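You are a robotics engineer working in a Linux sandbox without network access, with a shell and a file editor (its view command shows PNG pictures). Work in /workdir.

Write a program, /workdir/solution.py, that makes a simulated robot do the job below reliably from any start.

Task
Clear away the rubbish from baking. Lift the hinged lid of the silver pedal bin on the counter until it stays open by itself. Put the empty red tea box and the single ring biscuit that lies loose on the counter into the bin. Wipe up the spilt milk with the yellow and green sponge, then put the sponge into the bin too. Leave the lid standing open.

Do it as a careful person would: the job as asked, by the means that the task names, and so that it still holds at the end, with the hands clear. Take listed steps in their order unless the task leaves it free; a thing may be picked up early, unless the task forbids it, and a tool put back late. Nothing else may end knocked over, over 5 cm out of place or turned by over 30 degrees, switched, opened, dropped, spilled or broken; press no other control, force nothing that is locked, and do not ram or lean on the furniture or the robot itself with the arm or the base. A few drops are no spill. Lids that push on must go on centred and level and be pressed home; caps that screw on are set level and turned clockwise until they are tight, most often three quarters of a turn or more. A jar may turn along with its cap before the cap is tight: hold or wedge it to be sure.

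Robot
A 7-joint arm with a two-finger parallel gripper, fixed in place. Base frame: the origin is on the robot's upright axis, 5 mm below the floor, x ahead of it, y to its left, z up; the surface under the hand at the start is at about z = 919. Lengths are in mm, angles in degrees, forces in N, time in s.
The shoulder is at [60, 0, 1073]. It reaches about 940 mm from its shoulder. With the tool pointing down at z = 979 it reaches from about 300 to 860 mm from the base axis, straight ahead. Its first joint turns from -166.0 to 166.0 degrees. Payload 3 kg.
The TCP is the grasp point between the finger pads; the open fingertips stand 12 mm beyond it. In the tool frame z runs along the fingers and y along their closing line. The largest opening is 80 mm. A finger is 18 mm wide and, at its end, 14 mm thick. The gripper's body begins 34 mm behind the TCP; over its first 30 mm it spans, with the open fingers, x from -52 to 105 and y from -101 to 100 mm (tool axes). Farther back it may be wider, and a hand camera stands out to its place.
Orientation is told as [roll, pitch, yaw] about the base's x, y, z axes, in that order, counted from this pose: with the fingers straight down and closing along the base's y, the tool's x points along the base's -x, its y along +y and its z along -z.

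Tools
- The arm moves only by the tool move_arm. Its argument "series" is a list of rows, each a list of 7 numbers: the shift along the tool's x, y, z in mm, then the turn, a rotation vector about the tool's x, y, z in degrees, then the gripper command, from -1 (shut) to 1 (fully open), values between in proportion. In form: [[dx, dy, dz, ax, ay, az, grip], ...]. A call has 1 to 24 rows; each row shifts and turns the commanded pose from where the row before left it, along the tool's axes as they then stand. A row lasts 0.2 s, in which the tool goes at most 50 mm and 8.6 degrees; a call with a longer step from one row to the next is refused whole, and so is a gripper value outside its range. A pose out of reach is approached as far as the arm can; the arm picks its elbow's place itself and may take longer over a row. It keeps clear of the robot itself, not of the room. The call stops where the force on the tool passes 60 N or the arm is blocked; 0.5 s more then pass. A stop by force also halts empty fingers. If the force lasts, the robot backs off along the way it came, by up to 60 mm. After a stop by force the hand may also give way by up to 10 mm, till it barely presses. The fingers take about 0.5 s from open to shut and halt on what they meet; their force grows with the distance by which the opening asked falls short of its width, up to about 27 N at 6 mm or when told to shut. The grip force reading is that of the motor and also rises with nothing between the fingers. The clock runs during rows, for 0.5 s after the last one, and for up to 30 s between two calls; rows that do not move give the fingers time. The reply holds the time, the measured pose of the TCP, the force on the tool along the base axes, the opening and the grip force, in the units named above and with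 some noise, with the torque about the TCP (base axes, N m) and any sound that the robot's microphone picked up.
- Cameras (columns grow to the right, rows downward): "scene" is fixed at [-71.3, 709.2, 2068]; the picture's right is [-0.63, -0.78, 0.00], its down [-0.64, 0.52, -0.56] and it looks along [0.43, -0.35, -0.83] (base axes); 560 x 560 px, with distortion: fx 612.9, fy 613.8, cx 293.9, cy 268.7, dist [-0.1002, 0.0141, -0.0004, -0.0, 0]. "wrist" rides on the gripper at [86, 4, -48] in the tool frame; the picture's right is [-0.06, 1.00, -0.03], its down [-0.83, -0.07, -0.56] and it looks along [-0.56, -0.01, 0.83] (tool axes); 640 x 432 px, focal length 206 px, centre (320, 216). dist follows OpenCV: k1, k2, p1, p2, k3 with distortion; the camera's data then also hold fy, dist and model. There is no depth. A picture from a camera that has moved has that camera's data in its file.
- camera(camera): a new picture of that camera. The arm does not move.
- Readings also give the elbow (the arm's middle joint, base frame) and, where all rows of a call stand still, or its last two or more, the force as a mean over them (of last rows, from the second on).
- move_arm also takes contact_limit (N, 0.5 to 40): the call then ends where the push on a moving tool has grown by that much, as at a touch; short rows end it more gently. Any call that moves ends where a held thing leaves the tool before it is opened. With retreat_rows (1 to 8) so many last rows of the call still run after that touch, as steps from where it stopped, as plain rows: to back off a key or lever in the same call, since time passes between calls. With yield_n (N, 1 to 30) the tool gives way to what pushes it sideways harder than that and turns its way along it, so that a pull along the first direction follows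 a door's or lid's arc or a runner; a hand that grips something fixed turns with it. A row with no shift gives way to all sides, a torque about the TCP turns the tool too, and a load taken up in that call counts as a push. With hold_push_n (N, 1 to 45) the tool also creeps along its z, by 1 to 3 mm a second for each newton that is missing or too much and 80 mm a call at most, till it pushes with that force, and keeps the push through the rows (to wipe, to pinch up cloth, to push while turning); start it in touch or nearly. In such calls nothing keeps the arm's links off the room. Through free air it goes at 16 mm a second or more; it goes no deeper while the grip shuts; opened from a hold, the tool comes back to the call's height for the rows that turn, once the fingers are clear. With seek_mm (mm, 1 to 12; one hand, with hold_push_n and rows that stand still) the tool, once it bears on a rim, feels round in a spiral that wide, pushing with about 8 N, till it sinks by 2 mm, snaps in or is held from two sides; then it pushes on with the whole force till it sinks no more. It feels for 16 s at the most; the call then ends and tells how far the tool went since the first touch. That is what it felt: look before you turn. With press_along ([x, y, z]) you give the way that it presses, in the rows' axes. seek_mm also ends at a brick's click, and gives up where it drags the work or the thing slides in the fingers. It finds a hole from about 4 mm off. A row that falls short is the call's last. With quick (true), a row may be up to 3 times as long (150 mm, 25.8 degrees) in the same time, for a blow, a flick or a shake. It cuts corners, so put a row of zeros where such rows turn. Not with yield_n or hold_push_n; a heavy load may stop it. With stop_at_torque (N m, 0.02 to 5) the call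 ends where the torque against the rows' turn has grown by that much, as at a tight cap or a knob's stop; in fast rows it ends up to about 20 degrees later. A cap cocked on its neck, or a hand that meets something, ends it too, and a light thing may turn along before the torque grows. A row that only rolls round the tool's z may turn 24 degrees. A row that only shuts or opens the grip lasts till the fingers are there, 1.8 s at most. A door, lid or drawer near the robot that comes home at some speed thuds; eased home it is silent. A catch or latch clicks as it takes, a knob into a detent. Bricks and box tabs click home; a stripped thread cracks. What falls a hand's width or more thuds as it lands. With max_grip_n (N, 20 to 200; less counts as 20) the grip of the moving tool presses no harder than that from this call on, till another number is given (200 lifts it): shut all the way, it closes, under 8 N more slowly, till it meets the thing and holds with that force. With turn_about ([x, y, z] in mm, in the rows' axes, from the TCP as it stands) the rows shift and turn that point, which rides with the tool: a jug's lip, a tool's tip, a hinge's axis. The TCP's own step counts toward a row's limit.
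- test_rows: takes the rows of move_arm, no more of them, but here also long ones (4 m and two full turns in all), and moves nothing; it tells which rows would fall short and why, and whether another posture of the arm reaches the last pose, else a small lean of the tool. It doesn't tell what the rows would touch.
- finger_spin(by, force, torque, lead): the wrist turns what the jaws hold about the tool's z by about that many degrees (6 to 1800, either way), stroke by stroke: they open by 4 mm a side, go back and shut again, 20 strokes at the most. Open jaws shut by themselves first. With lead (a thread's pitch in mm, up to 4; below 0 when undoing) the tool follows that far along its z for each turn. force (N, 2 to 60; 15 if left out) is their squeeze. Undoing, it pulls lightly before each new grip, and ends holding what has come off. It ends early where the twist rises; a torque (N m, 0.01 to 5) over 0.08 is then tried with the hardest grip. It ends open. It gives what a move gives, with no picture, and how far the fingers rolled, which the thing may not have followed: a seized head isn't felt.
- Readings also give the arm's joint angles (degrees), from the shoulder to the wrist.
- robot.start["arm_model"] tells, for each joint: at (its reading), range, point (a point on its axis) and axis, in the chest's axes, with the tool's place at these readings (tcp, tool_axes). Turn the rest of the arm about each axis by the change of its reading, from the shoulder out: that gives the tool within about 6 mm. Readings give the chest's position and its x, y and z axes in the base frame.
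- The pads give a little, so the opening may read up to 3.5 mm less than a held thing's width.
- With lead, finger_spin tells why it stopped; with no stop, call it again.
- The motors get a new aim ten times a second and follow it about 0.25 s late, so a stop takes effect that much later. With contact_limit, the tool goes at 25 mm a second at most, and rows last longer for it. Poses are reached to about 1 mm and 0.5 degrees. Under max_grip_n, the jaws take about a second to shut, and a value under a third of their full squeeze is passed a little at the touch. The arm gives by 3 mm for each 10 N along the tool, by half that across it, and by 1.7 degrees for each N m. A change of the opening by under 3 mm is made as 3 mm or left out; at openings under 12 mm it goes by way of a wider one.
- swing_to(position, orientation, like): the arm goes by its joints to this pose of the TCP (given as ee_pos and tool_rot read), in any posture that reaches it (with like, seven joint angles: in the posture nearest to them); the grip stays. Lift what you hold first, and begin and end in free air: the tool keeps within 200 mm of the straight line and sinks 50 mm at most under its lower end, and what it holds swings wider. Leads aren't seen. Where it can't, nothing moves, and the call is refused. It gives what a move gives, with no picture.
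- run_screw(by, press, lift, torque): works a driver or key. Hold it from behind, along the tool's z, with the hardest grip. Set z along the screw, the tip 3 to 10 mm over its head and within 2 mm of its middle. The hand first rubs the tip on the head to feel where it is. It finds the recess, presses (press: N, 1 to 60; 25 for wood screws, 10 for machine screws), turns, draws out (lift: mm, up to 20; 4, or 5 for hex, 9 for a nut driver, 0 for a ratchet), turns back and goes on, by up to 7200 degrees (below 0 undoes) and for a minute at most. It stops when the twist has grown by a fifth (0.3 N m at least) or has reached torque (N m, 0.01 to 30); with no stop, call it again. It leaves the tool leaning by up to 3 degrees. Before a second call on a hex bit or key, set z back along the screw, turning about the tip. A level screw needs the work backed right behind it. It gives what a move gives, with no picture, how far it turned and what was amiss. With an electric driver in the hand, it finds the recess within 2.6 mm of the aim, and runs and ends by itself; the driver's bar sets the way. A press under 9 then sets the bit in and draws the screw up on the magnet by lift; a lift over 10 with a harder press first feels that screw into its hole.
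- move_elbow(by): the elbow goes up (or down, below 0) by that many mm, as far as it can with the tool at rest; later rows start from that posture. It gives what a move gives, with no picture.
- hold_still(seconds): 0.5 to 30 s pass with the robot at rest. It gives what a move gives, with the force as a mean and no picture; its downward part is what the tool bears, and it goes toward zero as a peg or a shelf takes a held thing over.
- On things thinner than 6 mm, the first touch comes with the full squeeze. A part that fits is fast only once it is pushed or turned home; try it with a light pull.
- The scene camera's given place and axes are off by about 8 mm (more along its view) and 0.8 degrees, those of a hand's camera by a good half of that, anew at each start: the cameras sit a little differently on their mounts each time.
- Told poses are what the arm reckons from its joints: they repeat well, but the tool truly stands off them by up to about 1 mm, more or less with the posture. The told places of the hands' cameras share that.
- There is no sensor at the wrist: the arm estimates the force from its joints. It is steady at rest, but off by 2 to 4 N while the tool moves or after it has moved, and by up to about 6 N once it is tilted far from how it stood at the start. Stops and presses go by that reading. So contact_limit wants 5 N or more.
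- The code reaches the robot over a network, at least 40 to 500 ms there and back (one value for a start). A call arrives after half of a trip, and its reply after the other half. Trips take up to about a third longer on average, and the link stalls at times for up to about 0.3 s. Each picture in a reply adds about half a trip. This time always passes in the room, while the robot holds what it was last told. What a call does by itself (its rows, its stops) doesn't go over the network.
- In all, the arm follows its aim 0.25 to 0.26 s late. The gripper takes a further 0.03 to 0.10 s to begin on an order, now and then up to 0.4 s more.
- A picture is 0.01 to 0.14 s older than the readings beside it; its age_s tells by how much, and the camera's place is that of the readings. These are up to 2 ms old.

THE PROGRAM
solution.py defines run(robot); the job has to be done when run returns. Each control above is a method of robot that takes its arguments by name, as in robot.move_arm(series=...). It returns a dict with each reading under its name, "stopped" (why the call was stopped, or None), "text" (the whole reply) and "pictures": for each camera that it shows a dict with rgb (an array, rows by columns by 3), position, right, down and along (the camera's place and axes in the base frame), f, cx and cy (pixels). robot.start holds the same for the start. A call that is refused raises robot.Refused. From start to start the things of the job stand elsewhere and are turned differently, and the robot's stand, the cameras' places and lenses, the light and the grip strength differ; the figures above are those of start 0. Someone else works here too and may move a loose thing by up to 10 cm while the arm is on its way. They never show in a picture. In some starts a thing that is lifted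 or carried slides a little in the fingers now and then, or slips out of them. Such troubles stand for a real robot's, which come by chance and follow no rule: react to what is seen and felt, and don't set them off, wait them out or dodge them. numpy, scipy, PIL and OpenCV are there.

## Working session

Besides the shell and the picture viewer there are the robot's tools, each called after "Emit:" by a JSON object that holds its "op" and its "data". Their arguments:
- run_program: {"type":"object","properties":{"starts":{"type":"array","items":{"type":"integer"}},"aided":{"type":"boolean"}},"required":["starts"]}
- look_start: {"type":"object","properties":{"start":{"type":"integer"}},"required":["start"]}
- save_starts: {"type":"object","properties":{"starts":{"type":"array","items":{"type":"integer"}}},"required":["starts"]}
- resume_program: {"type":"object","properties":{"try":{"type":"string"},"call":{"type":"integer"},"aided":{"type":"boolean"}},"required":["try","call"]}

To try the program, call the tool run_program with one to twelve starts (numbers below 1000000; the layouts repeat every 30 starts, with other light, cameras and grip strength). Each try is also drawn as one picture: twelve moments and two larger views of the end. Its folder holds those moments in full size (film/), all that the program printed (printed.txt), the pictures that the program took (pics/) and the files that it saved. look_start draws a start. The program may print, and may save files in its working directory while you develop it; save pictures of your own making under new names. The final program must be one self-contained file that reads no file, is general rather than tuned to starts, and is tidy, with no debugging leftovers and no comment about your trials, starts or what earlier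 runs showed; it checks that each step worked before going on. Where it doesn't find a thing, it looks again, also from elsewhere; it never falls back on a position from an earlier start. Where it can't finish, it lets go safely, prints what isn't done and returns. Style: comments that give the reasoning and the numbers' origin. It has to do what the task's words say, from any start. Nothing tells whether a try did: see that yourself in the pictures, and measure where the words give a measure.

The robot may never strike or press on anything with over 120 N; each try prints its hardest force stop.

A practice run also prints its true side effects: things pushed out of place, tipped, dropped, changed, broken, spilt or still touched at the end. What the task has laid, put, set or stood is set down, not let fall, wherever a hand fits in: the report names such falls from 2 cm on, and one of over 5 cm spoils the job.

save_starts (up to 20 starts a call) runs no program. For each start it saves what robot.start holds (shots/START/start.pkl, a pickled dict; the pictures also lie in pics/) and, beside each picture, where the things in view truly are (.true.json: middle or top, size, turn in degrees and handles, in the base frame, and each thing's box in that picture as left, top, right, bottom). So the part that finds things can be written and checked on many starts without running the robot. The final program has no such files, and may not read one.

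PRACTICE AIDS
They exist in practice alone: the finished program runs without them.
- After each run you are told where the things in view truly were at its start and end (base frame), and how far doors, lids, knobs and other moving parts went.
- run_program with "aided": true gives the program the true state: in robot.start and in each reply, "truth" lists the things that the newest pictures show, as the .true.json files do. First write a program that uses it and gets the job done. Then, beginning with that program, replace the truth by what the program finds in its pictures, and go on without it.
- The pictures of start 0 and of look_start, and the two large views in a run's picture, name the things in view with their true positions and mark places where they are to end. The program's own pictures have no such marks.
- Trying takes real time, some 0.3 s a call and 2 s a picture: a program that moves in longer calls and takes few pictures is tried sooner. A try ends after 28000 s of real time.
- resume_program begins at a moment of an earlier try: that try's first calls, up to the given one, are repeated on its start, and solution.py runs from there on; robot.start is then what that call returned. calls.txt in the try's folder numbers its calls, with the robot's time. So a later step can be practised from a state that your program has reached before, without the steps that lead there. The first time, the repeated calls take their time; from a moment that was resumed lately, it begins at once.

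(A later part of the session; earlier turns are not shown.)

```bash
cd /workdir && cat src/45_things.py; cat dev/lib0.py; cat dev/t5.py; cat dev/tab.py dev/mont.py; cat solution.py
```

```text
# ------------------------------------------------- finding rubbish and milk

def log_ratio(rgb, first, second):
    return np.log((rgb[..., first] + 5) / (rgb[..., second] + 5))


def redness(rgb):
    """The box's print is over twice as red as green or blue; red granite stays under that."""
    return np.clip((np.minimum(log_ratio(rgb, 0, 1), log_ratio(rgb, 0, 2)) - 0.6) / 0.25, 0, 1)


def greenness(rgb):
    """The scourer's green lies about 0.55 over its red and 0.4 over its blue (log)."""
    return np.clip((np.minimum(log_ratio(rgb, 1, 0), 1.5 * log_ratio(rgb, 1, 2)) - 0.15) / 0.15, 0, 1)


class Kind:
    """A sort of block: its usual length, width and height, how much they vary,
    its colour, where it bears it, and the ways it can lie (its axes at yaw 0)."""

    def __init__(self, name, size, spread, rule, bears_colour, rests):
        self.name, self.rule = name, rule
        self.size, self.spread = np.array(size, float), np.array(spread, float)
        self.rests = [turn(axis, degrees).round() for axis, degrees in rests]
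        # Sample points on the faces and edges of a cube from -1 to 1.
        spots = lattice(*[[-0.8, -0.4, 0, 0.4, 0.8]] * 2)
        self.spots = np.vstack([np.insert(spots, axis, side, axis=1) for axis in range(3) for side in (-1, 1)])
        self.coloured = bears_colour(self.spots)
        marks = lattice(np.linspace(-0.7, 0.7, 7), [-1, 1], [-1, 1])
        self.marks = np.vstack([np.roll(marks, axis, axis=1) for axis in range(3)])


# As they lie at first, then as they may after a fall: on a side, upside down, on an end.
RESTS = [(UP, 0), ([1, 0, 0], 90), ([1, 0, 0], 180), ([0, 1, 0], -90)]
BOX = Kind("tea box", [140, 66, 78], [8, 4, 4], redness, lambda spots: spots[:, 2] < 1, RESTS)
SPONGE = Kind("sponge", [90, 60, 32], [3, 2, 1], greenness, lambda spots: spots[:, 2] > 0.5, RESTS)


class Block:
    """A box or sponge as found: its middle, its own axes and its size along them."""

    def __init__(self, kind, centre, axes, size):
        self.kind, self.centre, self.axes, self.size = kind, centre, axes, size
        self.upright = int(np.argmax(np.abs(axes[2])))
        self.height = size[self.upright]

    def corners(self, margin=0.0):
        return self.centre + lattice(*[[-1, 1]] * 3) * (self.size / 2 + margin) @ self.axes.T


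def block_frames(rest, rows, base):
    """Middles, axes and half sizes for rows of (x, y, yaw, length, width, height)."""
    axes = Rotation.from_euler("z", rows[:, 2:3], degrees=True).as_matrix() @ rest
    half = rows[:, 3:6] / 2
    return np.c_[rows[:, :2], base + half @ np.abs(rest[2])], axes, half


def colour_score(views, kind, centres, axes, half):
    """Area in the pictures that has the kind's colour where these blocks would
    show it, less a share of what disagrees; in units of a block's largest face."""
    outward = np.trunc(kind.spots)
    places = centres[:, None] + (kind.spots * half[:, None]) @ np.swapaxes(axes, 1, 2)
    normals = outward @ np.swapaxes(axes, 1, 2)
    areas = 4 * half.prod(axis=1)[:, None] / (half @ np.abs(outward).T) / 25
    total, sights = 0.0, 0.0
    for view in views:
        pixels = view.project(places)
        seen, tint = sample(view.open, pixels), sample(view.tint(kind.rule), pixels)
        shown = areas * seen * np.maximum(dot(unit(view.place - places), normals), 0)
        total = total + np.sum(shown * np.where(kind.coloured, tint - 0.25, -0.5 * tint), axis=1)
        sights = sights + seen.mean(axis=1)
    return total / np.maximum(sights, min(len(views), 2)) / (kind.size.prod() / kind.size.min())


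def edge_score(views, kind, centres, axes, half, sigma):
    """Mean clearness of those edges of the blocks that face the cameras."""
    outward = np.trunc(kind.marks)
    places = centres[:, None] + (kind.marks * half[:, None]) @ np.swapaxes(axes, 1, 2)
    directions = (1 - np.abs(outward)) @ np.swapaxes(axes, 1, 2)
    parts = []
    for view in views:
        facing = np.max(((view.place - places) @ axes) * outward, axis=2) > 0
        clear, seen = view.edges(places, directions, sigma)
        parts.append((clear * facing, seen * facing))
    return mean_clearness(parts, 25)


def colour_spots(views, kind, level):
    """Where the larger patches of the kind's colour lie, taken to be at this level."""
    spots = []
    for view in views:
        mask = cv2.morphologyEx((view.tint(kind.rule) * view.open > 0.5).astype(np.uint8),
                                cv2.MORPH_CLOSE, np.ones((5, 5)))
        _, _, stats, middles = cv2.connectedComponentsWithStats(mask)
        for area, middle in zip(stats[1:, cv2.CC_STAT_AREA], middles[1:]):
            place = view.onto(middle, level)
            depth = (place - view.place) @ view.axes[:, 2]
            if area > 12 and np.linalg.norm(place - view.place) < 1100:
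                spots.append((area * (depth / view.focal) ** 2, place))
    kept = []
    for area, place in sorted(spots, key=lambda spot: -spot[0]):
        if area > 250 and all(flat_distance(place, other) > 60 for other in kept):
            kept.append(place)
    return kept


def find_block(views, kind, near=None, within=np.inf, base=None, size=None):
    """The block of this kind that rests on the level base (the counter if None), or None.

    Its colour gives the rough place and the way it lies, its edges the rest.
    """
    base = views[0].mount.counter if base is None else base
    usual, spread = (kind.size, kind.spread) if size is None else (size, kind.spread / 3)
    spots = [spot for spot in colour_spots(views, kind, base + 35)
             if near is None or flat_distance(spot, near) < within][:4]
    if not spots:
        return None
    rough = np.vstack([lattice(*[range(-42, 43, 14)] * 2, range(0, 360, 20)) + [*spot[:2], 0] for spot in spots])
    rough = np.c_[rough, np.tile(usual, (len(rough), 1))]
    fits = []
    for rest in kind.rests:
        def by_colour(rows):
            return colour_score(views, kind, *block_frames(rest, rows, base))

        def score(rows, sigma):
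            oddness = np.sum(((rows[:, 3:] - usual) / spread) ** 2, axis=1)
            return (edge_score(views, kind, *block_frames(rest, rows, base), sigma)
                    + 0.6 * by_colour(rows) - 0.003 * oddness)
        rows = rough[rough[:, 2] < 180] if abs(rest[2, 2]) else rough
        rows = rows[np.argsort(-by_colour(rows))[:60]]
        for row in rows[np.argsort(-score(rows, 3.0))[:3]]:
            row, _ = climb(lambda close: score(close, 2.0), row, [4, 4, 4, *spread / 2], 2)
            row, value = climb(lambda close: score(close, 1.0), row, [1, 1, 1, *spread / 4], 2)
            fits.append((value, by_colour(row[None])[0], row, rest))
    value, colour, row, rest = max(fits, key=lambda fit: fit[0])
    DEBUG(kind.name, row, value, colour, np.array([max(f[0] for f in fits[i:i + 3]) for i in range(0, 12, 3)]))
    if value < 0.3 or colour < 0.03:
        return None
    centres, axes, _ = block_frames(rest, row[None], base)
    return Block(kind, centres[0], axes[0], row[3:])


class Ring:
    """The biscuit as found: a torus about 48 mm across, a third as thick."""

    def __init__(self, centre, radius):
        self.centre, self.radius, self.height = centre, radius, 0.68 * radius


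def ring_colour_score(views, rows, base):
    """How much rows of (x, y, radius) look like an even tan ring that stands out
    from its surroundings on all sides and has a hole."""
    out = heading(np.arange(0.0, 360, 30))
    radius = rows[:, 2, None, None]
    feet = np.c_[rows[:, :2], np.full(len(rows), base)][:, None]
    places = np.concatenate([feet + radius * (0.66 * out + 0.45 * UP), feet + radius * (1.3 * out + 0.34 * UP),
                             feet + radius * 0.4 * UP], axis=1)
    total, sights = 0.0, 0.0
    for view in views:
        pixels = view.project(places)
        steep = flat_distance(feet[:, 0], view.place) < 1.5 * (view.place[2] - base)
        seen = (sample(view.open, pixels).min(axis=1) > 0.9) & steep
        shade = np.log(view.colours(pixels) + 15)
        ring, around, hole = shade[:, :12], shade[:, 12:24], shade[:, 24]
        mean = ring.mean(axis=1)
        # Tan: red about 0.2 over green, green about 0.38 over blue (log).
        off_tan = np.hypot(1.5 * (mean[:, 0] - mean[:, 1] - 0.2), mean[:, 1] - mean[:, 2] - 0.38)
        # Paler than the stone, or, where glare whitens the stone, yellower.
        step = ring - around
        stands_out = np.sort(np.maximum(step.mean(axis=2), step[..., 0] - step[..., 2]), axis=1)[:, 2]
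        hollow = np.abs(mean - hole).max(axis=1)
        value = (np.minimum(stands_out, 0.5) + 0.5 * np.minimum(hollow, 0.5)
                 - ring.std(axis=1).mean(axis=1) - 2 * np.maximum(off_tan - 0.15, 0))
        total, sights = total + seen * value, sights + seen
    return total / np.maximum(sights, min(len(views), 2))


def ring_edge_score(views, rows, base, sigma):
    """Mean clearness of the ring's outline, which each ray grazes beside its core circle."""
    out = heading(np.arange(0.0, 360, 12))
    tangent, radius = np.cross(UP, out), rows[:, 2, None, None]
    core = np.c_[rows[:, :2], np.full(len(rows), base)][:, None] + radius * (0.66 * out + 0.34 * UP)
    return mean_clearness([view.edges(core + 0.34 * radius * unit(np.cross(tangent, view.place - core)),
                                      tangent, sigma) for view in views], 25)


def find_ring(views, near, within, base=None, allowed=None):
    """The ring biscuit lying flat on the level base (the counter if None), or None."""
    base = views[0].mount.counter if base is None else base
    rows = lattice(*[np.arange(-within, within + 1, 6)] * 2, [24]) + [*near[:2], 0]
    if allowed is not None:
        rows = rows[allowed(rows)]
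    if not len(rows):
        return None
    values = ring_colour_score(views, rows, base)

    def score(close):
        return (ring_edge_score(views, close, base, 1.0) + ring_colour_score(views, close, base)
                - 0.01 * np.maximum(np.abs(close[:, 2] - 24) - 3, 0) ** 2)
    fits = []
    for _ in range(4):
        guess = rows[np.argmax(values)]
        values[flat_distance(rows, guess) < 30] = -1
        fits.append(climb(score, guess, [2, 2, 1], 3))
    row, value = max(fits, key=lambda fit: fit[1])
    DEBUG('ring', row, np.array([f[1] for f in fits]))
    if value < 0.6:
        return None
    return Ring(np.array([*row[:2], base + 0.34 * row[2]]), row[2])


class Counter:
    """The worktop from above: where its grain shows bare, and its outline."""

    def __init__(self, views, centre):
        self.plan = plan = Plan(centre, 1000, 2.5)
        maps = [view.grain(plan) for view in views]
        # Only what lies in the counter's plane shows the same grain in two views.
        alike, sights = 0.0, 0.0
        for (a, seen_a), (b, seen_b) in itertools.combinations(maps, 2):
            both = seen_a & seen_b
            alike, sights = alike + a * b * both, sights + both
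        self.alike = blur(alike / np.maximum(sights, 2), 4)
        labels, _ = ndimage.label(cv2.morphologyEx((self.alike > 0.2).astype(np.uint8), cv2.MORPH_OPEN, disc(14)))
        self.bare = labels == 1 + np.argmax(np.bincount(labels.ravel(), minlength=2)[1:])
        top = np.zeros(labels.shape, np.uint8)
        cv2.fillConvexPoly(top, cv2.convexHull(cv2.findNonZero(self.bare.astype(np.uint8))), 1)
        self._inside = plan.cell * (cv2.distanceTransform(top, cv2.DIST_L2, 5)
                                    - cv2.distanceTransform(1 - top, cv2.DIST_L2, 5))

    def inside(self, places):
        """Distance from the counter's edge; below 0 beyond it."""
        return sample(self._inside, self.plan.cells(places))


def disc(radius):
    return cv2.getStructuringElement(cv2.MORPH_ELLIPSE, (2 * radius + 1,) * 2)


def paleness(views, plan):
    """Blue over red (log) from above, and where it was seen: near 0 on milk, well
    below on the warm stone. Glare whitens the stone as well but moves with the
    camera, so each spot takes its value from the views that see it least pale."""
    layers = []
    for view in views:
        rgb, seen = view.from_above(plan)
        layers.append(np.where(seen, log_ratio(blur(rgb, 0.7), 2, 0), np.inf))
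    layers = np.sort(layers, axis=0)
    count = np.isfinite(layers).sum(axis=0)
    value = np.take_along_axis(layers, (count // 4)[None], axis=0)[0]
    return np.where(count > 0, value, -2).astype(np.float32), count


def find_milk(views, counter, taken):
    """Places (1 per 2.5 mm cell) of the puddle: an even, pale patch in the counter's
    plane with stone all round it. taken tells the places where other things stand."""
    plan = counter.plan
    places = plan.places(views[0].mount.counter)
    pale, count = paleness(views, plan)
    stone = np.median(pale[counter.bare])
    usable = (count >= 2) & (counter.inside(places) > 0)
    best, best_value = None, 0.0
    for share in (0.3, 0.45, 0.6):
        mask = cv2.morphologyEx(((pale > share * stone) & usable).astype(np.uint8), cv2.MORPH_OPEN, disc(2))
        number, labels, stats, _ = cv2.connectedComponentsWithStats(mask)
        for label in range(1, number):
            if not 1500 < stats[label, cv2.CC_STAT_AREA] * plan.cell ** 2 < 25000:
                continue
            patch = (labels == label).astype(np.uint8)
            core = cv2.erode(patch, disc(2)) > 0
            shore = cv2.dilate(patch, disc(4)) > cv2.dilate(patch, disc(2))
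            if taken(places[core]).mean() > 0.3 or usable[shore].mean() < 0.7:
                continue
            value = (np.median(pale[core]) - np.percentile(pale[shore], 80) - 3 * pale[core].std()) / -stone
            if share == 0.45: DEBUG('milk', places[core].mean(axis=0), patch.sum() * 6.25, value, stone, np.median(pale[core]))
            if value > best_value:
                best, best_value = places[patch > 0], value
    return best if best_value > 0.2 else None


import numpy as np, cv2, time, pickle
from scipy.spatial.transform import Rotation as Rot
DOWN=np.diag([-1.,1.,-1.]); UP=np.array([0,0,1.]); SH=np.array([60.,0,1073])
def unit(v): v=np.asarray(v,float); return v/np.linalg.norm(v)
def turn(axis,deg): return Rot.from_rotvec(unit(axis)*np.radians(deg)).as_matrix()
def heading(deg): return np.array([np.cos(np.radians(deg)),np.sin(np.radians(deg)),0])
def az(v): return np.degrees(np.arctan2(v[1],v[0]))
def att(yaw,lean=0,toward=None):
    toward=yaw if toward is None else toward
    return turn(heading(toward-90),lean)@turn(UP,yaw)@DOWN
class Arm:
    def __init__(s,robot):
        s.r=robot; s.grip=1. if robot.start['gripper_width']>78 else -1.; s.take(robot.start); s.shots=[]
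    def take(s,o):
        s.o=o; s.p=np.array(o['ee_pos'],float); s.R=Rot.from_euler('xyz',o['tool_rot'],degrees=True).as_matrix()@DOWN; return o
    def log(s,tag=''):
        o=s.o; print(tag,'t',o['time'],o['ee_pos'],o['tool_rot'],'F',o['wrist_force'],'w',o['gripper_width'],o['grasp_force'],'q',o['joint angles'],o['stopped'],list(o['pictures']))
< truncated lines 298-325 >
...d(open(f'../runs/010_start{s}/shots.pkl','rb'));B=Body(st);M=Mount();M.shift,M.twist,M.counter,f=cal[s]
    V=[View(P,M,(P['tcp'],P['R']),P['width']) for P in S];M.balance(V);b=Bin(f,0)
    for v in V:v.hide(b.corners())
    t=[time.time()]
    C=Counter(V,f*.5);t+=[time.time()]
    bx=find_block(V,BOX);t+=[time.time()];sp=find_block(V,SPONGE);t+=[time.time()];r=find_ring(V,B.shoulder,950,allowed=lambda p:(C.inside(p)>0)&(flat_distance(p,B.shoulder)<950));t+=[time.time()]
    m=find_milk(V,C,lambda p:np.zeros(len(p)));t+=[time.time()]
    print(s,bx.centre-T['tea box']['centre'],bx.size-T['tea box']['size'],round((bearing(bx.axes[:,0])-T['tea box']['yaw']+90)%180-90),sp.centre-T['sponge']['centre'],r and r.centre-T['ring biscuit']['centre'],np.diff(t))
    pale,_=paleness(V,C.plan)
    im=np.dstack([np.clip(C.alike*400,0,255),np.clip(255+pale*250,0,255),C.bare*120+(C._inside>0)*60]).astype(np.uint8)
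    if m is not None: c=C.plan.cells(m).round().astype(int);im[c[:,1],c[:,0]]=(0,0,255)
    ims.append(im)
mont(ims,'../view/m.png',4,.55)
import json,pickle,numpy as np
def truth(s):
    t={x['name']:x for x in json.load(open(f'/workdir/shots/{s}/pics/000_wrist.true.json'))['things']}
    t.update({x['name']:x for x in json.load(open(f'/workdir/shots/{s}/pics/000_scene.true.json'))['things']})
    return t
if __name__=='__main__':
  for s in range(40):
    t=truth(s);L=t['pedal bin lid'];c=np.array(t['pedal bin']['centre']);h=np.array(L['handles'][0]);f=(h-c)[:2];f/=np.linalg.norm(f);sd=np.array([-f[1],f[0]])
    o=f"{s:2d} bin r{np.hypot(*c[:2]):4.0f} az{np.degrees(np.arctan2(c[1],c[0])):4.0f} face{np.degrees(np.arctan2(-f[1],-f[0])):4.0f} z{t['pedal bin']['foot_top_z'][0]:.0f} {t['pedal bin']['size'][0]:.0f}"
    for n in('tea box','ring biscuit','sponge'):
        if n not in t: o+=' | MISSING';continue
        p=np.array(t[n]['centre']);o+=f" | {n[:3]} r{np.hypot(*p[:2]):4.0f} f{(p-c)[:2]@f:4.0f} s{(p-c)[:2]@sd:4.0f}"
        if n=='tea box':o+=f" {t[n]['size']} t{t[n]['tilt']}"
    print(o,[n for n in t if n not in('tea box','ring biscuit','sponge','pedal bin','pedal bin lid','pedal')])
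import sys,cv2,numpy as np
def mont(ims,out,cols=3,scale=1.):
    h=max(i.shape[0] for i in ims);w=max(i.shape[1] for i in ims)
    ims=[cv2.copyMakeBorder(i,0,h-i.shape[0],0,w-i.shape[1],0) for i in ims]
    cols=min(cols,len(ims))
    while len(ims)%cols: ims.append(np.zeros_like(ims[0]))
    m=np.vstack([np.hstack(ims[i:i+cols]) for i in range(0,len(ims),cols)])
    if scale!=1: m=cv2.resize(m,None,fx=scale,fy=scale,interpolation=cv2.INTER_AREA if scale<1 else cv2.INTER_CUBIC)
    cv2.imwrite(out,m)
if __name__=='__main__':
    ims=[]
    for f in sys.argv[3:]:
        im=cv2.imread(f);cv2.putText(im,f.split('/')[-3][-8:]+' '+f.split('/')[-1][:-4],(4,16),0,.55,(0,255,255),2);ims.append(im)
    mont(ims,'/workdir/view/m.png',int(sys.argv[1]),float(sys.argv[2]))
import itertools

import cv2
import numpy as np
from scipy import ndimage
from scipy.optimize import least_squares
from scipy.spatial.transform import Rotation

UP = np.array([0.0, 0.0, 1.0])
FLAT = np.array([1.0, 1.0, 0.0])
DOWN = np.diag([-1.0, 1.0, -1.0])   # the tool's axes at orientation [0, 0, 0]

# The robot, from its description.
NOMINAL_COUNTER = 919.0   # only a first guess: the height is measured
OPEN = 80.0               # widest opening
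TIP = 12.0                # fingertips beyond the TCP

# The bin, measured in pictures; heights are above the counter.
BIN_RADIUS = 126.0        # over the dark ring at the rim
BIN_INSIDE = 119.0
BIN_RIM = 346.0
BIN_FLOOR = 24.0
HINGE_HEIGHT = 349.0
LID_TOP = 378.0


class Trouble(Exception):
    """A step did not work; the message tells what was seen or felt."""


# ----------------------------------------------------------------- geometry

def unit(v):
    v = np.asarray(v, float)
    return v / np.maximum(np.linalg.norm(v, axis=-1, keepdims=True), 1e-9)


def dot(a, b):
    return np.sum(a * b, axis=-1)


def flat_distance(a, b):
    return np.linalg.norm(np.asarray(a)[..., :2] - np.asarray(b)[..., :2], axis=-1)


def heading(degrees):
    a = np.radians(degrees)
    return np.stack([np.cos(a), np.sin(a), np.zeros_like(a)], axis=-1)


def bearing(v):
    return np.degrees(np.arctan2(v[..., 1], v[..., 0]))


def turn(axis, degrees):
    return Rotation.from_rotvec(unit(axis) * degrees, degrees=True).as_matrix()


def turn_between(a, b):
    """Rotation vector, in degrees about the axes of a, that takes a to b."""
    return Rotation.from_matrix(np.swapaxes(a, -1, -2) @ b).as_rotvec(degrees=True)


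def angle_about(axis, a, b):
    return np.degrees(np.arctan2(dot(axis, np.cross(a, b)), dot(a, b)))


def attitude(yaw, lean=0.0, toward=None):
    """Tool axes: fingers down at this yaw, their tips then swung toward a bearing."""
    toward = yaw if toward is None else toward
    return turn(heading(toward - 90.0), lean) @ turn(UP, yaw) @ DOWN


def lattice(*axes):
    return np.array(list(itertools.product(*axes)), float)


# ------------------------------------------------------------------ the arm

class Body:
    """Reach and shape of the arm with its elbow on top, for many poses at once.

    The controller keeps the arm off itself but not off the room, so every way
    is first tried on this model.
    """

    def __init__(self, start):
        model = start["arm_model"]
        point, axis = np.array(model["point"]), np.array(model["axis"])
        self.shoulder = point[1] + start["chest position"]
        upper, fore = point[3] - point[1], point[4] - point[3]
        self.upper, self.fore = np.linalg.norm(upper), np.linalg.norm(fore)
        # Both links are cranked: they stand at an angle to their own axes.
        self.upper_crank = angle_about(axis[3], axis[2], upper)
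        self.fore_crank = angle_about(axis[3], fore, axis[4])
        hand = np.array(model["tcp"]) - point[5]
        self.hand_length = hand @ axis[6]
        self.hand_offset = np.linalg.norm(hand - self.hand_length * axis[6])
        self.range = np.array(model["range"])
        picture = start["pictures"]["wrist"]
        tcp, axes = pose_of(start)
        self.camera = axes.T @ (picture["position"] - tcp)
        # Balls (x, y, z, radius) in the tool frame: the palm, the flange with
        # its plug, the box on the palm's back, the camera and its stalk.
        self.hand = np.vstack([
            lattice([-8, 8], np.linspace(-89, 89, 9), [-46], [13]),
            lattice([-12, 12], np.linspace(-86, 86, 7), [-68, -90], [18]),
            lattice([0], [0], [-125, -165, -205, -245], [47]),
            [[0, -62, -122, 27], [-36, 0, -70, 24], [55, 0, -85, 18],
             [*(self.camera + [5, 0, -8]), 17]]])

    def _links(self, azimuth, lift, bend):
        """Elbow, wrist and forearm axis for angles of joints 1, 2 and 4."""
        def along(angle):
            angle = np.radians(angle)[:, None]
            return heading(azimuth) * np.sin(angle) + UP * np.cos(angle)
        elbow = self.shoulder + self.upper * along(lift + self.upper_crank)
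        wrist = elbow + self.fore * along(lift + bend - self.fore_crank)
        return elbow, wrist, along(lift + bend)

    def solve(self, places, axes):
        """Joint angles for tool poses, and the reserve (mm or degrees) to their limits."""
        pointing = axes[:, :, 2]
        flange = places - self.hand_length * pointing - self.shoulder
        forearm = unit(flange * FLAT) + UP * np.maximum(dot(pointing, unit(flange * FLAT)), 0)[:, None]
        # The wrist lies beside the tool's axis, on the side that the forearm
        # comes from; each depends on the other, so they are found in turns.
        for _ in range(10):
            side = unit(forearm - dot(forearm, pointing)[:, None] * pointing)
            wrist = flange - self.hand_offset * side
            span = np.linalg.norm(wrist, axis=1)
            cosine = (span ** 2 - self.upper ** 2 - self.fore ** 2) / (2 * self.upper * self.fore)
            fold = np.arccos(np.clip(cosine, -1, 1))
            rise = np.arctan2(self.fore * np.sin(fold), self.upper + self.fore * np.cos(fold))
            q1 = bearing(wrist)
            q2 = np.degrees(np.arccos(wrist[:, 2] / span) - rise) - self.upper_crank
            q4 = np.degrees(fold) + self.upper_crank + self.fore_crank
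            forearm = unit(0.3 * forearm + self._links(q1, q2, q4)[2])
        pitch_axis = unit(np.cross(forearm, pointing))
        q5 = angle_about(forearm, heading(q1 + 90), pitch_axis)
        q6 = angle_about(pitch_axis, forearm, pointing)
        middle = self.range[6].mean()
        q7 = (angle_about(pointing, pitch_axis, axes[:, :, 1]) - middle + 180) % 360 - 180 + middle
        q = np.stack([q1, q2, 0 * q1, q4, q5, q6, q7], axis=1)
        to_stop = np.minimum(q - self.range[:, 0], self.range[:, 1] - q)
        # Joint 4 is judged by the span instead: close to the base the arm
        # swings its elbow aside, down to a span of 185. A wrist straighter
        # than 12 degrees lets the elbow wander.
        reserve = np.min([np.delete(to_stop, 3, axis=1).min(axis=1) - 8, q6 - 12,
                          self.upper + self.fore - 6 - span, span - 185], axis=0)
        return q, reserve

    def frames(self, q):
        """Tool places and axes, elbows, wrists and axes of joints 5 and 6."""
        def spin(v, axis, degrees):
            return Rotation.from_rotvec(axis * degrees[:, None], degrees=True).apply(v)
        elbow, wrist, forearm = self._links(q[:, 0], q[:, 1], q[:, 3])
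        pitch_axis = spin(heading(q[:, 0] + 90), forearm, q[:, 4])
        pointing = spin(forearm, pitch_axis, q[:, 5])
        closing = spin(pitch_axis, pointing, q[:, 6])
        places = wrist + self.hand_offset * np.cross(pointing, pitch_axis) + self.hand_length * pointing
        axes = np.stack([np.cross(closing, pointing), closing, pointing], axis=2)
        return places, axes, elbow, wrist, forearm, pitch_axis

    def balls(self, q):
        """Centres and radii of balls that cover elbow, forearm and hand."""
        places, axes, elbow, wrist, forearm, pitch_axis = self.frames(q)
        # (back from the wrist, out along joint 6, radius): the forearm passes
        # the wrist on one side and stands out 130 mm there.
        limb = np.array([[0, 0, 53], [0, 40, 54], [0, 82, 54], [50, 10, 50], [50, 70, 52],
                         [100, 10, 50], [100, 60, 52], [160, 35, 58], [220, 10, 60], [290, 0, 60]], float)
        on_limb = (wrist[:, None] - limb[:, :1] * forearm[:, None] + limb[:, 1:2] * pitch_axis[:, None])
        on_hand = places[:, None] + np.einsum("nij,mj->nmi", axes, self.hand[:, :3])
        return (np.concatenate([elbow[:, None], on_limb, on_hand], axis=1),
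                np.concatenate([[105], limb[:, 2], self.hand[:, 3]]))


def pose_of(reply):
    axes = Rotation.from_euler("xyz", reply["tool_rot"], degrees=True).as_matrix() @ DOWN
    return np.array(reply["ee_pos"], float), axes


def finger_balls(opening):
    """Balls over both fingers in the tool frame; they thicken toward the palm."""
    return np.array([[0, side * (opening / 2 + out), z, radius] for side in (-1, 1)
                     for out, z, radius in ((7, 2, 11), (12, -18, 14))], float)


def straight(start, goals, step, angle=8.0):
    """Poses along straight lines through the goals, at most step mm and angle apart."""
    poses = []
    place, axes = start
    for goal, goal_axes in goals:
        rotation = turn_between(axes, goal_axes)
        count = int(max(np.linalg.norm(goal - place) / step, np.linalg.norm(rotation) / angle)) + 1
        for share in np.arange(1, count + 1) / count:
            part = Rotation.from_rotvec(rotation * share, degrees=True).as_matrix()
            poses.append((place + (goal - place) * share, axes @ part))
        place, axes = goal, goal_axes
    return poses


def stacked(poses):
    return np.array([p for p, _ in poses], float), np.array([a for _, a in poses])


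class Arm:
    """Moves the robot through absolute poses and keeps its latest readings."""

    def __init__(self, robot):
        self.robot = robot
        self.opening = float(robot.start["gripper_width"])
        self._read(robot.start)
        self.aim = self.pose

    def _read(self, reply):
        self.reply = reply
        self.place, self.axes = self.pose = pose_of(reply)
        self.width = reply["gripper_width"]
        self.force = np.array(reply["wrist_force"], float)

    def _send(self, rows, **options):
        grip = float(np.clip(2 * self.opening / OPEN - 1, -1, 1))
        self._read(self.robot.move_arm(series=[[*map(float, row), grip] for row in rows], **options))

    def follow(self, goals, step=40.0, **options):
        """Go through the poses at step mm a row. False if stopped or short of them."""
        poses = straight(self.aim, goals, step)
        for first in range(0, len(poses), 24):
            rows = []
            for place, axes in poses[first:first + 24]:
                last_place, last_axes = self.aim
                rows.append([*last_axes.T @ (place - last_place), *turn_between(last_axes, axes)])
                self.aim = place, axes
            self._send(rows, **options)
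            # Rows count from the commanded pose, which the robot takes back
            # to where the tool is after a stop or a row out of reach.
            if self.reply["stopped"] or "out of reach" in self.reply["text"]:
                self.aim = self.pose
                return False
            if np.linalg.norm(self.place - self.aim[0]) > 8:
                self.aim = self.pose
                return False
        return True

    def move(self, goals, step=40.0, **options):
        if not self.follow(goals, step, **options):
            raise Trouble(f"the arm did not get there ({self.reply['stopped'] or 'out of reach'})")

    def jaws(self, opening, **options):
        self.opening = opening
        self._send([[0] * 6], **options)

    def rest(self):
        """A short pause, after which the readings are those of a still arm."""
        self._send([[0] * 6] * 2)

    def raise_elbow(self, height):
        """Bring the elbow back on top, as the model has it; turning lets it drift aside."""
        missing = height - self.reply["elbow"][2]
        if missing > 3:
            self._read(self.robot.move_elbow(by=float(missing)))
            self.aim = self.pose


import pickle,time
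def run(robot):
    arm=Arm(robot);B=Body(robot.start);S=[];T={}
    def pic():
        time.sleep(.25);o=robot.camera(camera='wrist');P=dict(o['pictures']['wrist']);P['tcp'],P['R']=arm.pose;P['width']=arm.width;S.append(P)
        T.update({x['name']:x for x in o['truth']})
    arm.move([(arm.place+UP*110,arm.axes)])
    last=bearing(arm.place-B.shoulder)
    for a in range(-60,91,30):
        arm.move([(B.shoulder+heading(x)*430+UP*350,attitude(x,-15)) for x in np.linspace(last,a,5)[1:]]);last=a;pic()
    pickle.dump((robot.start,S,T),open('shots.pkl','wb'))
```

```bash
cd /workdir && cat dev/lib0.py; cat dev/t5.py | head -8; ls runs/005_start0 runs/005_start0/film runs/005_start0/pics | head -80; ls runs; python3 dev/tab.py | head -32
```

```text
import numpy as np, cv2, time, pickle
from scipy.spatial.transform import Rotation as Rot
DOWN=np.diag([-1.,1.,-1.]); UP=np.array([0,0,1.]); SH=np.array([60.,0,1073])
def unit(v): v=np.asarray(v,float); return v/np.linalg.norm(v)
def turn(axis,deg): return Rot.from_rotvec(unit(axis)*np.radians(deg)).as_matrix()
def heading(deg): return np.array([np.cos(np.radians(deg)),np.sin(np.radians(deg)),0])
def az(v): return np.degrees(np.arctan2(v[1],v[0]))
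def att(yaw,lean=0,toward=None):
    toward=yaw if toward is None else toward
    return turn(heading(toward-90),lean)@turn(UP,yaw)@DOWN
class Arm:
    def __init__(s,robot):
        s.r=robot; s.grip=1. if robot.start['gripper_width']>78 else -1.; s.take(robot.start); s.shots=[]
    def take(s,o):
        s.o=o; s.p=np.array(o['ee_pos'],float); s.R=Rot.from_euler('xyz',o['tool_rot'],degrees=True).as_matrix()@DOWN; return o
    def log(s,tag=''):
        o=s.o; print(tag,'t',o['time'],o['ee_pos'],o['tool_rot'],'F',o['wrist_force'],'w',o['gripper_width'],o['grasp_force'],'q',o['joint angles'],o['stopped'],list(o['pictures']))
    def path(s,poses,step=40,ang=8,**kw):
        p,R=s.p,s.R; rows=[]
        for q,Q in poses:
            q=np.array(q,float); rv=Rot.from_matrix(R.T@Q).as_rotvec(degrees=True)
            n=max(1,int(np.ceil(max(np.linalg.norm(q-p)/step,np.linalg.norm(rv)/ang)))); d=(q-p)/n; D=Rot.from_rotvec(rv/n,degrees=True).as_matrix()
            for i in range(n):
                rows.append([*map(float,R.T@d),*map(float,rv/n),s.grip]); R=R@D
            p=q
        for i in range(0,len(rows),24):
            o=s.take(s.r.move_arm(series=rows[i:i+24],**kw))
            if o['stopped']: print(o['text']); break
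        s.log('mv err %s'%np.round(s.p-p,1)); return o
    def go(s,p,R=None,**kw): return s.path([(p,s.R if R is None else R)],**kw)
    def jaws(s,w,**kw):
        s.grip=w/40-1; s.take(s.r.move_arm(series=[[0]*6+[s.grip]],**kw)); s.log('jaws')
    def pic(s,c='wrist'):
        o=s.r.camera(camera=c); P=dict(o['pictures'][c]); P['tcp']=s.p; P['R']=s.R; P['truth']=o.get('truth'); s.shots.append(P); pickle.dump(s.shots,open('shots.pkl','wb')); return o
def things(o):
    t=o.get('truth') or []
    if isinstance(t,dict): t=t.get('things',t)
    return {x['name']:x for x in t}
from cur import *
import pickle,time,sys
from mont import mont
np.set_printoptions(suppress=True,precision=1,linewidth=200)
cal=pickle.load(open('cal.pkl','rb'));ims=[]
for s in range(12):
    st,S,T=pickle.load(open(f'../runs/010_start{s}/shots.pkl','rb'));B=Body(st);M=Mount();M.shift,M.twist,M.counter,f=cal[s]
    V=[View(P,M,(P['tcp'],P['R']),P['width']) for P in S];M.balance(V);b=Bin(f,0)
runs/005_start0:
calls.txt
film
film.png
pics
printed.txt
shots.pkl
solution.py

runs/005_start0/film:
00_0s.png
01_13s.png
02_29s.png
03_39s.png
04_51s.png
05_64s.png
06_83s.png
07_96s.png
08_108s.png
09_121s.png
10_138s.png
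11_141s.png

runs/005_start0/pics:
000_scene.json
000_scene.png
000_wrist.json
000_wrist.png
013_wrist.json
013_wrist.png
016_wrist.json
016_wrist.png
024_wrist.json
024_wrist.png
026_wrist.json
026_wrist.png
030_wrist.json
030_wrist.png
035_wrist.json
035_wrist.png
042_wrist.json
042_wrist.png
048_wrist.json
048_wrist.png
050_wrist.json
050_wrist.png
054_wrist.json
054_wrist.png
058_wrist.json
058_wrist.png
065_wrist.json
065_wrist.png
073_wrist.json
073_wrist.png
075_wrist.json
075_wrist.png
078_wrist.json
078_wrist.png
082_wrist.json
082_wrist.png
084_wrist.json
084_wrist.png
087_wrist.json
087_wrist.png
092_wrist.json
092_wrist.png
096_wrist.json
096_wrist.png
101_wrist.json
101_wrist.png
104_wrist.json
104_wrist.png
111_wrist.json
111_wrist.png
115_wrist.json
115_wrist.png
119_scene.json
119_scene.png
003_start0
004_start0
005_start0
006_start0
007_start0
008_start0
009_start0
010_start0
010_start1
010_start10
010_start11
010_start2
010_start3
010_start4
010_start5
010_start6
010_start7
010_start8
010_start9
 0 bin r 647 az  59 face  63 z919 250 | tea r 834 f 139 s 610 [130.0, 61.0, 76.0] t0 | rin r 581 f 253 s 377 | spo r 512 f 425 s 411 []
 1 bin r 618 az   1 face   7 z913 250 | tea r 637 f 206 s 426 [150.0, 71.0, 75.0] t0 | rin r 435 f 318 s 255 | spo r 631 f  94 s 292 ['glass mixing bowl']
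 2 bin r 666 az  47 face  38 z917 250 | tea r 701 f  25 s 396 [147.0, 69.0, 84.0] t0 | rin r 623 f  43 s 194 | spo r 444 f 266 s 304 []
 3 bin r 672 az  60 face  32 z913 250 | tea r 592 f  48 s 543 [144.0, 68.0, 84.0] t0 | rin r 569 f  25 s 310 | spo r 331 f 264 s 343 []
 4 bin r 649 az  48 face  54 z916 250 | tea r 776 f 195 s 563 [138.0, 65.0, 79.0] t0 | rin r 712 f  56 s 330 | spo r 714 f 158 s 453 []
 5 bin r 677 az  45 face  44 z916 250 | tea r 774 f 207 s 626 [149.0, 70.0, 73.0] t0 | rin r 680 f  60 s 298 | spo r 650 f 154 s 398 []
 6 bin r 598 az   0 face   3 z922 250 | tea r 900 f  42 s 676 [142.0, 67.0, 74.0] t0 | rin r 689 f  39 s 371 | spo r 587 f 222 s 419 []
 7 bin r 759 az  36 face  14 z907 250 | tea r 517 f 238 s 527 [147.0, 69.0, 79.0] t0 | rin r 696 f  14 s 170 | spo r 403 f 307 s 387 []
 8 bin r 708 az  67 face  54 z919 250 | tea r 684 f 182 s 627 [151.0, 71.0, 76.0] t0 | rin r 473 f 270 s 387 | spo r 356 f 333 s 146 []
 9 bin r 663 az  51 face  64 z913 250 | tea r 703 f 266 s 442 [148.0, 70.0, 81.0] t0 | rin r 679 f 109 s 267 | spo r 450 f 316 s 157 []
10 bin r 697 az  76 face  91 z910 250 | tea r 894 f 238 s 594 [138.0, 65.0, 75.0] t0 | rin r 530 f 310 s 200 | spo r 825 f 126 s 432 []
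11 bin r 633 az  54 face  55 z920 250 | tea r 706 f 241 s 568 [141.0, 67.0, 79.0] t0 | rin r 417 f 222 s  51 | spo r 629 f  86 s 291 []
12 bin r 644 az  83 face  66 z910 250 | tea r 831 f -59 s 670 [139.0, 65.0, 80.0] t0 | rin r 461 f 161 s 119 | spo r 717 f -21 s 513 []
13 bin r 652 az  46 face  35 z907 250 | tea r 692 f  10 s 412 [137.0, 64.0, 78.0] t0 | rin r 511 f 134 s 198 | spo r 742 f  40 s 561 []
14 bin r 596 az  56 face  62 z921 250 | tea r 684 f 306 s 559 [150.0, 71.0, 83.0] t0 | rin r 371 f 305 s 174 | spo r 482 f 331 s 343 []
15 bin r 670 az  64 face  38 z909 250 | tea r 577 f  33 s 409 [150.0, 71.0, 77.0] t0 | rin r 602 f  -2 s 285 | spo r 565 f  97 s 557 []
16 bin r 704 az  -6 face  -3 z905 250 | tea r 929 f  -2 s 570 [144.0, 68.0, 80.0] t0 | rin r 710 f 131 s 386 | spo r 709 f 267 s 524 []
17 bin r 684 az  46 face  58 z914 250 | tea r 798 f 281 s 552 [142.0, 67.0, 80.0] t0 | rin r 704 f 231 s 406 | spo r 607 f 372 s 384 []
18 bin r 703 az  47 face  30 z916 250 | tea r 754 f  14 s 573 [147.0, 69.0, 78.0] t0 | rin r 749 f -70 s 304 | spo r 488 f 214 s 373 []
19 bin r 668 az   6 face  13 z905 250 | tea r 566 f 364 s 397 [146.0, 69.0, 83.0] t0 | rin r 691 f 130 s 356 | spo r 764 f 262 s 567 ['kitchen scale tare button']
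20 bin r 605 az  49 face  35 z916 250 | tea r 669 f -35 s 378 [130.0, 61.0, 73.0] t0 | rin r 552 f  41 s 205 | spo r 700 f  41 s 573 []
21 bin r 660 az  40 face  39 z912 250 | tea r 776 f 201 s 629 [146.0, 69.0, 78.0] t0 | rin r 480 f 197 s 130 | spo r 605 f 216 s 415 []
22 bin r 690 az  46 face  43 z911 250 | tea r 725 f 200 s 579 [134.0, 63.0, 73.0] t0 | rin r 501 f 197 s 141 | spo r 740 f  65 s 441 []
23 bin r 688 az   8 face   8 z914 250 | tea r 763 f  80 s 464 [148.0, 70.0, 74.0] t0 | rin r 512 f 195 s 141 | spo r 721 f 215 s 547 []
24 bin r 667 az  40 face  42 z907 250 | tea r 836 f 141 s 625 [135.0, 64.0, 78.0] t0 | rin r 765 f  14 s 374 | spo r 628 f 229 s 425 []
25 bin r 650 az  57 face  82 z912 250 | tea r 831 f  24 s 335 [130.0, 61.0, 73.0] t0 | rin r 524 f 198 s  75 | spo r 851 f 203 s 485 []
26 bin r 656 az  53 face  50 z917 250 | tea r 765 f 177 s 626 [131.0, 62.0, 80.0] t0 | rin r 590 f  92 s 202 | spo r 600 f 135 s 329 []
27 bin r 664 az  85 face  76 z923 250 | tea r 790 f  69 s 642 [131.0, 62.0, 82.0] t0 | rin r 661 f  80 s 437 | spo r 452 f 242 s 298 []
28 bin r 604 az  50 face  41 z924 250 | tea r 842 f  21 s 706 [134.0, 63.0, 74.0] t0 | rin r 600 f  28 s 283 | spo r 680 f 128 s 585 []
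29 bin r 713 az  75 face  34 z922 250 | tea r 582 f -31 s 590 [135.0, 63.0, 77.0] t0 | rin r 637 f -26 s 171 | spo r 532 f   7 s 434 []
30 bin r 647 az  59 face  63 z919 250 | tea r 834 f 139 s 610 [130.0, 61.0, 76.0] t0 | rin r 581 f 253 s 377 | spo r 512 f 425 s 411 []
31 bin r 618 az   1 face   7 z913 250 | tea r 637 f 206 s 426 [150.0, 71.0, 75.0] t0 | rin r 435 f 318 s 255 | spo r 631 f  94 s 292 ['glass mixing bowl']
```

View /workdir/start0/pics/000_scene.png

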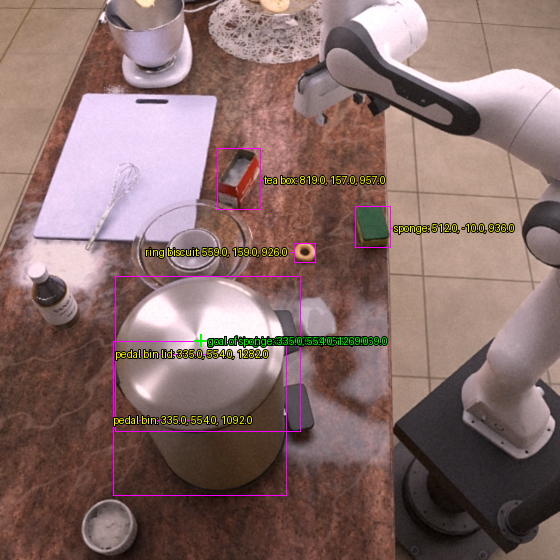

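```bash
cd /workdir && for r in 005 006 007 009; do echo "=== $r"; sed -n '/^def run/,$p' runs/${r}_start0/solution.py; done; tail -12 runs/006_start0/printed.txt | cut -c1-260; tail -12 runs/007_start0/printed.txt | cut -c1-260
```

```text
=== 005
def run(robot):
    a=Arm(robot); T=things(robot.start); L=T['pedal bin lid']; c=np.array(L['centre']); h=np.array(L['handles'][0]); pv=np.array(L['pivot'])
    f=unit((pv-h)*[1,1,0]); fa=az(f); z0=T['pedal bin']['foot_top_z'][0]
    a.log=lambda tag='':None
    a.go([a.p[0],a.p[1],1420]); a.jaws(0)
    def pose(th,rad):
        R=att(fa,55+max(th,0)*.25); tip=pv+rad*(-f*np.cos(np.radians(th))+UP*np.sin(np.radians(th)))
        return tip-R@np.array([-9,0,12.]),R
    p,R=pose(-6,259)
    a.path([(p-f*50+UP*120,att(fa,30)),(p-f*40,R)]); a.go(p,R,step=10)
    def st(tag): print(tag,a.o['ee_pos'],a.o['wrist_force'],a.o['gripper_width'],a.o['grasp_force'],[l for l in a.o['text'].split('\n')[9:] if not l.startswith(('chest','joints all'))])
    a.path([pose(x,257) for x in np.linspace(-4,90,24)]); a.go(a.p-f*200-UP*50,att(fa,30)); a.jaws(80)
    def hover(p): return np.array([p[0],p[1],1400.])
    def drop(z):
        a.go(SH+heading(az(a.p-SH))*500+UP*330); a.go(hover(c),att(fa)); a.pic(); a.go([c[0],c[1],z]); st('in'); a.jaws(80); st('open'); a.take(robot.hold_still(seconds=.6)); st('still'); a.pic(); a.go(hover(c)); a.go(hover(c-f*200))
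    p=np.array(T['tea box']['centre']); R=att(T['tea box']['yaw']-180)
    a.go([600,100,1300],R); a.go(p+UP*120,R); a.pic(); a.go(p+UP*15,contact_limit=8); st('box'); a.pic()
    for w in(70,65,62,59,56,53): a.jaws(w); st(w)
    a.pic(); a.go(a.p+UP*100); st('lift'); a.pic(); drop(1250)
    p=np.array(T['ring biscuit']['centre']); R=att(20)
    a.go(p+UP*400,R); a.go(p+UP*120,R); a.pic(); a.go(p+UP*20); a.go(p-UP*10,contact_limit=6,step=2); st('touch'); a.go(a.p+UP*4); a.jaws(0,max_grip_n=20); st('bis'); a.pic(); a.go(a.p+UP*100); st('lift'); a.pic(); drop(1250)
    p=np.array(T['sponge']['centre']); R=att(-31.5)
    a.go(p+UP*400,R); a.go(p+UP*120,R); a.pic(); a.go([p[0],p[1],z0+23]); 
    for w in(60,54,48,42,0): a.jaws(w); st(w)
    a.pic(); a.go(a.p+UP*100); st('lift'); a.pic()
    m=np.array([408,248,z0+23.]); R=att(30); x=heading(30); y=heading(120)
    a.go(m+UP*150+x*70,R); a.pic()
    a.go(m-x*90+UP*20); a.go(m-x*90-UP*10,contact_limit=6,step=2); st('down'); a.pic()
    for i in range(3):
        a.go(a.p+x*180*(-1)**i,step=15); st('wipe'); q=a.p; a.pic(); a.go(q+UP*40); a.go(m+UP*150+x*70); a.pic(); a.go(q+UP*30); a.go(q,step=8)
    a.go(a.p+UP*100); drop(1250); a.pic('scene')
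=== 006
def run(robot):
    a=Arm(robot); c=np.array([335,554,1282.]); fa=63.4; f=heading(fa)
    a.log=lambda tag='':None
    def st(tag): print(tag,a.o['ee_pos'],a.o['wrist_force'],a.o['gripper_width'],a.o['joint angles'],[l for l in a.o['text'].split('\n')[9:] if not l.startswith(('chest','joints all'))])
    a.go([c[0],c[1],1125],att(fa)); st('in'); a.pic(); a.jaws(80); st('open'); a.pic(); a.go([c[0],c[1],1400])
=== 007
def run(robot):
    a=Arm(robot); c=np.array([335,554,1282.]); fa=63.4; f=heading(fa)
    a.log=lambda tag='':None
    def st(tag): print(tag,a.o['ee_pos'],a.o['wrist_force'],a.o['gripper_width'],a.o['joint angles'],[l for l in a.o['text'].split('\n')[9:] if not l.startswith(('chest','joints all'))])
    if a.grip>0: a.go(a.p+UP*10); return
    a.go([c[0],c[1],1300],att(fa))
    a.go([c[0],c[1],1122],att(fa),step=15); st('in'); a.pic(); a.jaws(80); st('open'); a.pic(); a.go([c[0],c[1],1340])
=== 009
def run(robot):
    a=Arm(robot); c=np.array([335,554,1282.]); fa=63.4; f=heading(fa); z0=919
    a.log=lambda tag='':None
    def st(tag): print(tag,a.o['ee_pos'],a.o['tool_rot'],a.o['wrist_force'],a.o['gripper_width'],a.o['joint angles'],[l for l in a.o['text'].split('\n')[9:] if not l.startswith(('chest','joints all'))])
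    g=heading(119-180); b=np.array([819,157,z0]); y=np.cross(UP,g)
    p=b+g*50+UP*61; R=att(az(g)+180,30,az(-g)) 
    a.go([600,100,1300],att(90)); a.go(p+UP*100,R); a.go(p,R,step=20); a.jaws(0,max_grip_n=20); st('box'); a.pic()
    a.go(p+UP*100); q=np.array([640,40,z0+115.]); R1=att(100,30); a.go(q+UP*60,R1); st('a')
    a.go(q+UP*60,att(100,-60)); st('b'); a.pic(); a.go(q+UP*10); a.go(q-UP*8,contact_limit=5,step=2); st('down'); print(things(a.pic()).get('tea box')); a.pic('scene')
    a.jaws(80); a.go(a.p+UP*6,att(100,0)); a.go(a.p+heading(100)*-23+UP*0); a.pic(); a.jaws(0); st('regrip'); print(things(a.pic()).get('tea box'))
    a.go([520,100,1420],att(40,20)); a.go(c-f*200+UP*140,att(fa,30)); a.take(robot.move_elbow(by=100)); st('elbow'); a.pic(); a.go(c-f*70+UP*130,att(fa,25)); a.go(c+UP*10,att(fa)); st('over'); a.pic()
    a.go([c[0],c[1],1122],att(fa),step=15); st('in'); a.pic(); a.jaws(80); st('open'); print(things(a.pic()).get('tea box')); a.go([c[0],c[1],1300]); a.pic()
    o=robot.swing_to(position=a.o['ee_pos'],orientation=a.o['tool_rot'],like=[63,10,0,80,0,90,0]); a.take(o); st('swing')
torque: [-0.09, 0.32, -0.01]
gripper_width: 26.0
grasp_force: 14.6
joint angles: [27.3, 9.5, 39.7, 87.6, -13.3, 84.7, 8.5]
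elbow: [138.0, 100.1, 1374.0]
joints allow a turn about the tool's z of: [110.0, -240.0]
chest position: [-0.1, -0.2, 1073.0]
chest axes: [[1.0, 0.0, 0.0], [0.0, 1.0, 0.0002], [0.0, -0.0002, 1.0]]
stops so far: 1, the hardest at 81 N
stopped in row 8: the force on the tool passed its limit at 81 N (the readings are from after the stop); the commanded pose is now the measured one
in [354.9, 527.8, 1218.6] [1.4, 1.0, 0.1] 26.0 [27.3, 9.5, 39.7, 87.6, -13.3, 84.7, 8.5] ['stops so far: 1, the hardest at 81 N', 'stopped in row 8: the force on the tool passed its limit at 81 N (the readings are from after the stop); the commanded pose is no
open [354.6, 527.8, 1218.1] [-0.2, 0.5, 0.8] 80.0 [27.4, 9.5, 39.7, 87.6, -13.6, 84.8, 8.8] ['elbow: [138.0, 100.1, 1374.0]', 'heard: thud', 'stops so far: 1, the hardest at 81 N']
in [334.3, 554.7, 1122.0] [0.7, -0.2, 0.1] 26.0 [26.2, 13.8, 41.7, 97.2, -9.6, 72.5, 6.4] []
open [334.3, 554.7, 1121.8] [0.8, -0.2, 0.1] 80.0 [26.2, 13.8, 41.7, 97.2, -9.6, 72.5, 6.4] ['elbow: [157.0, 109.1, 1365.0]']
```

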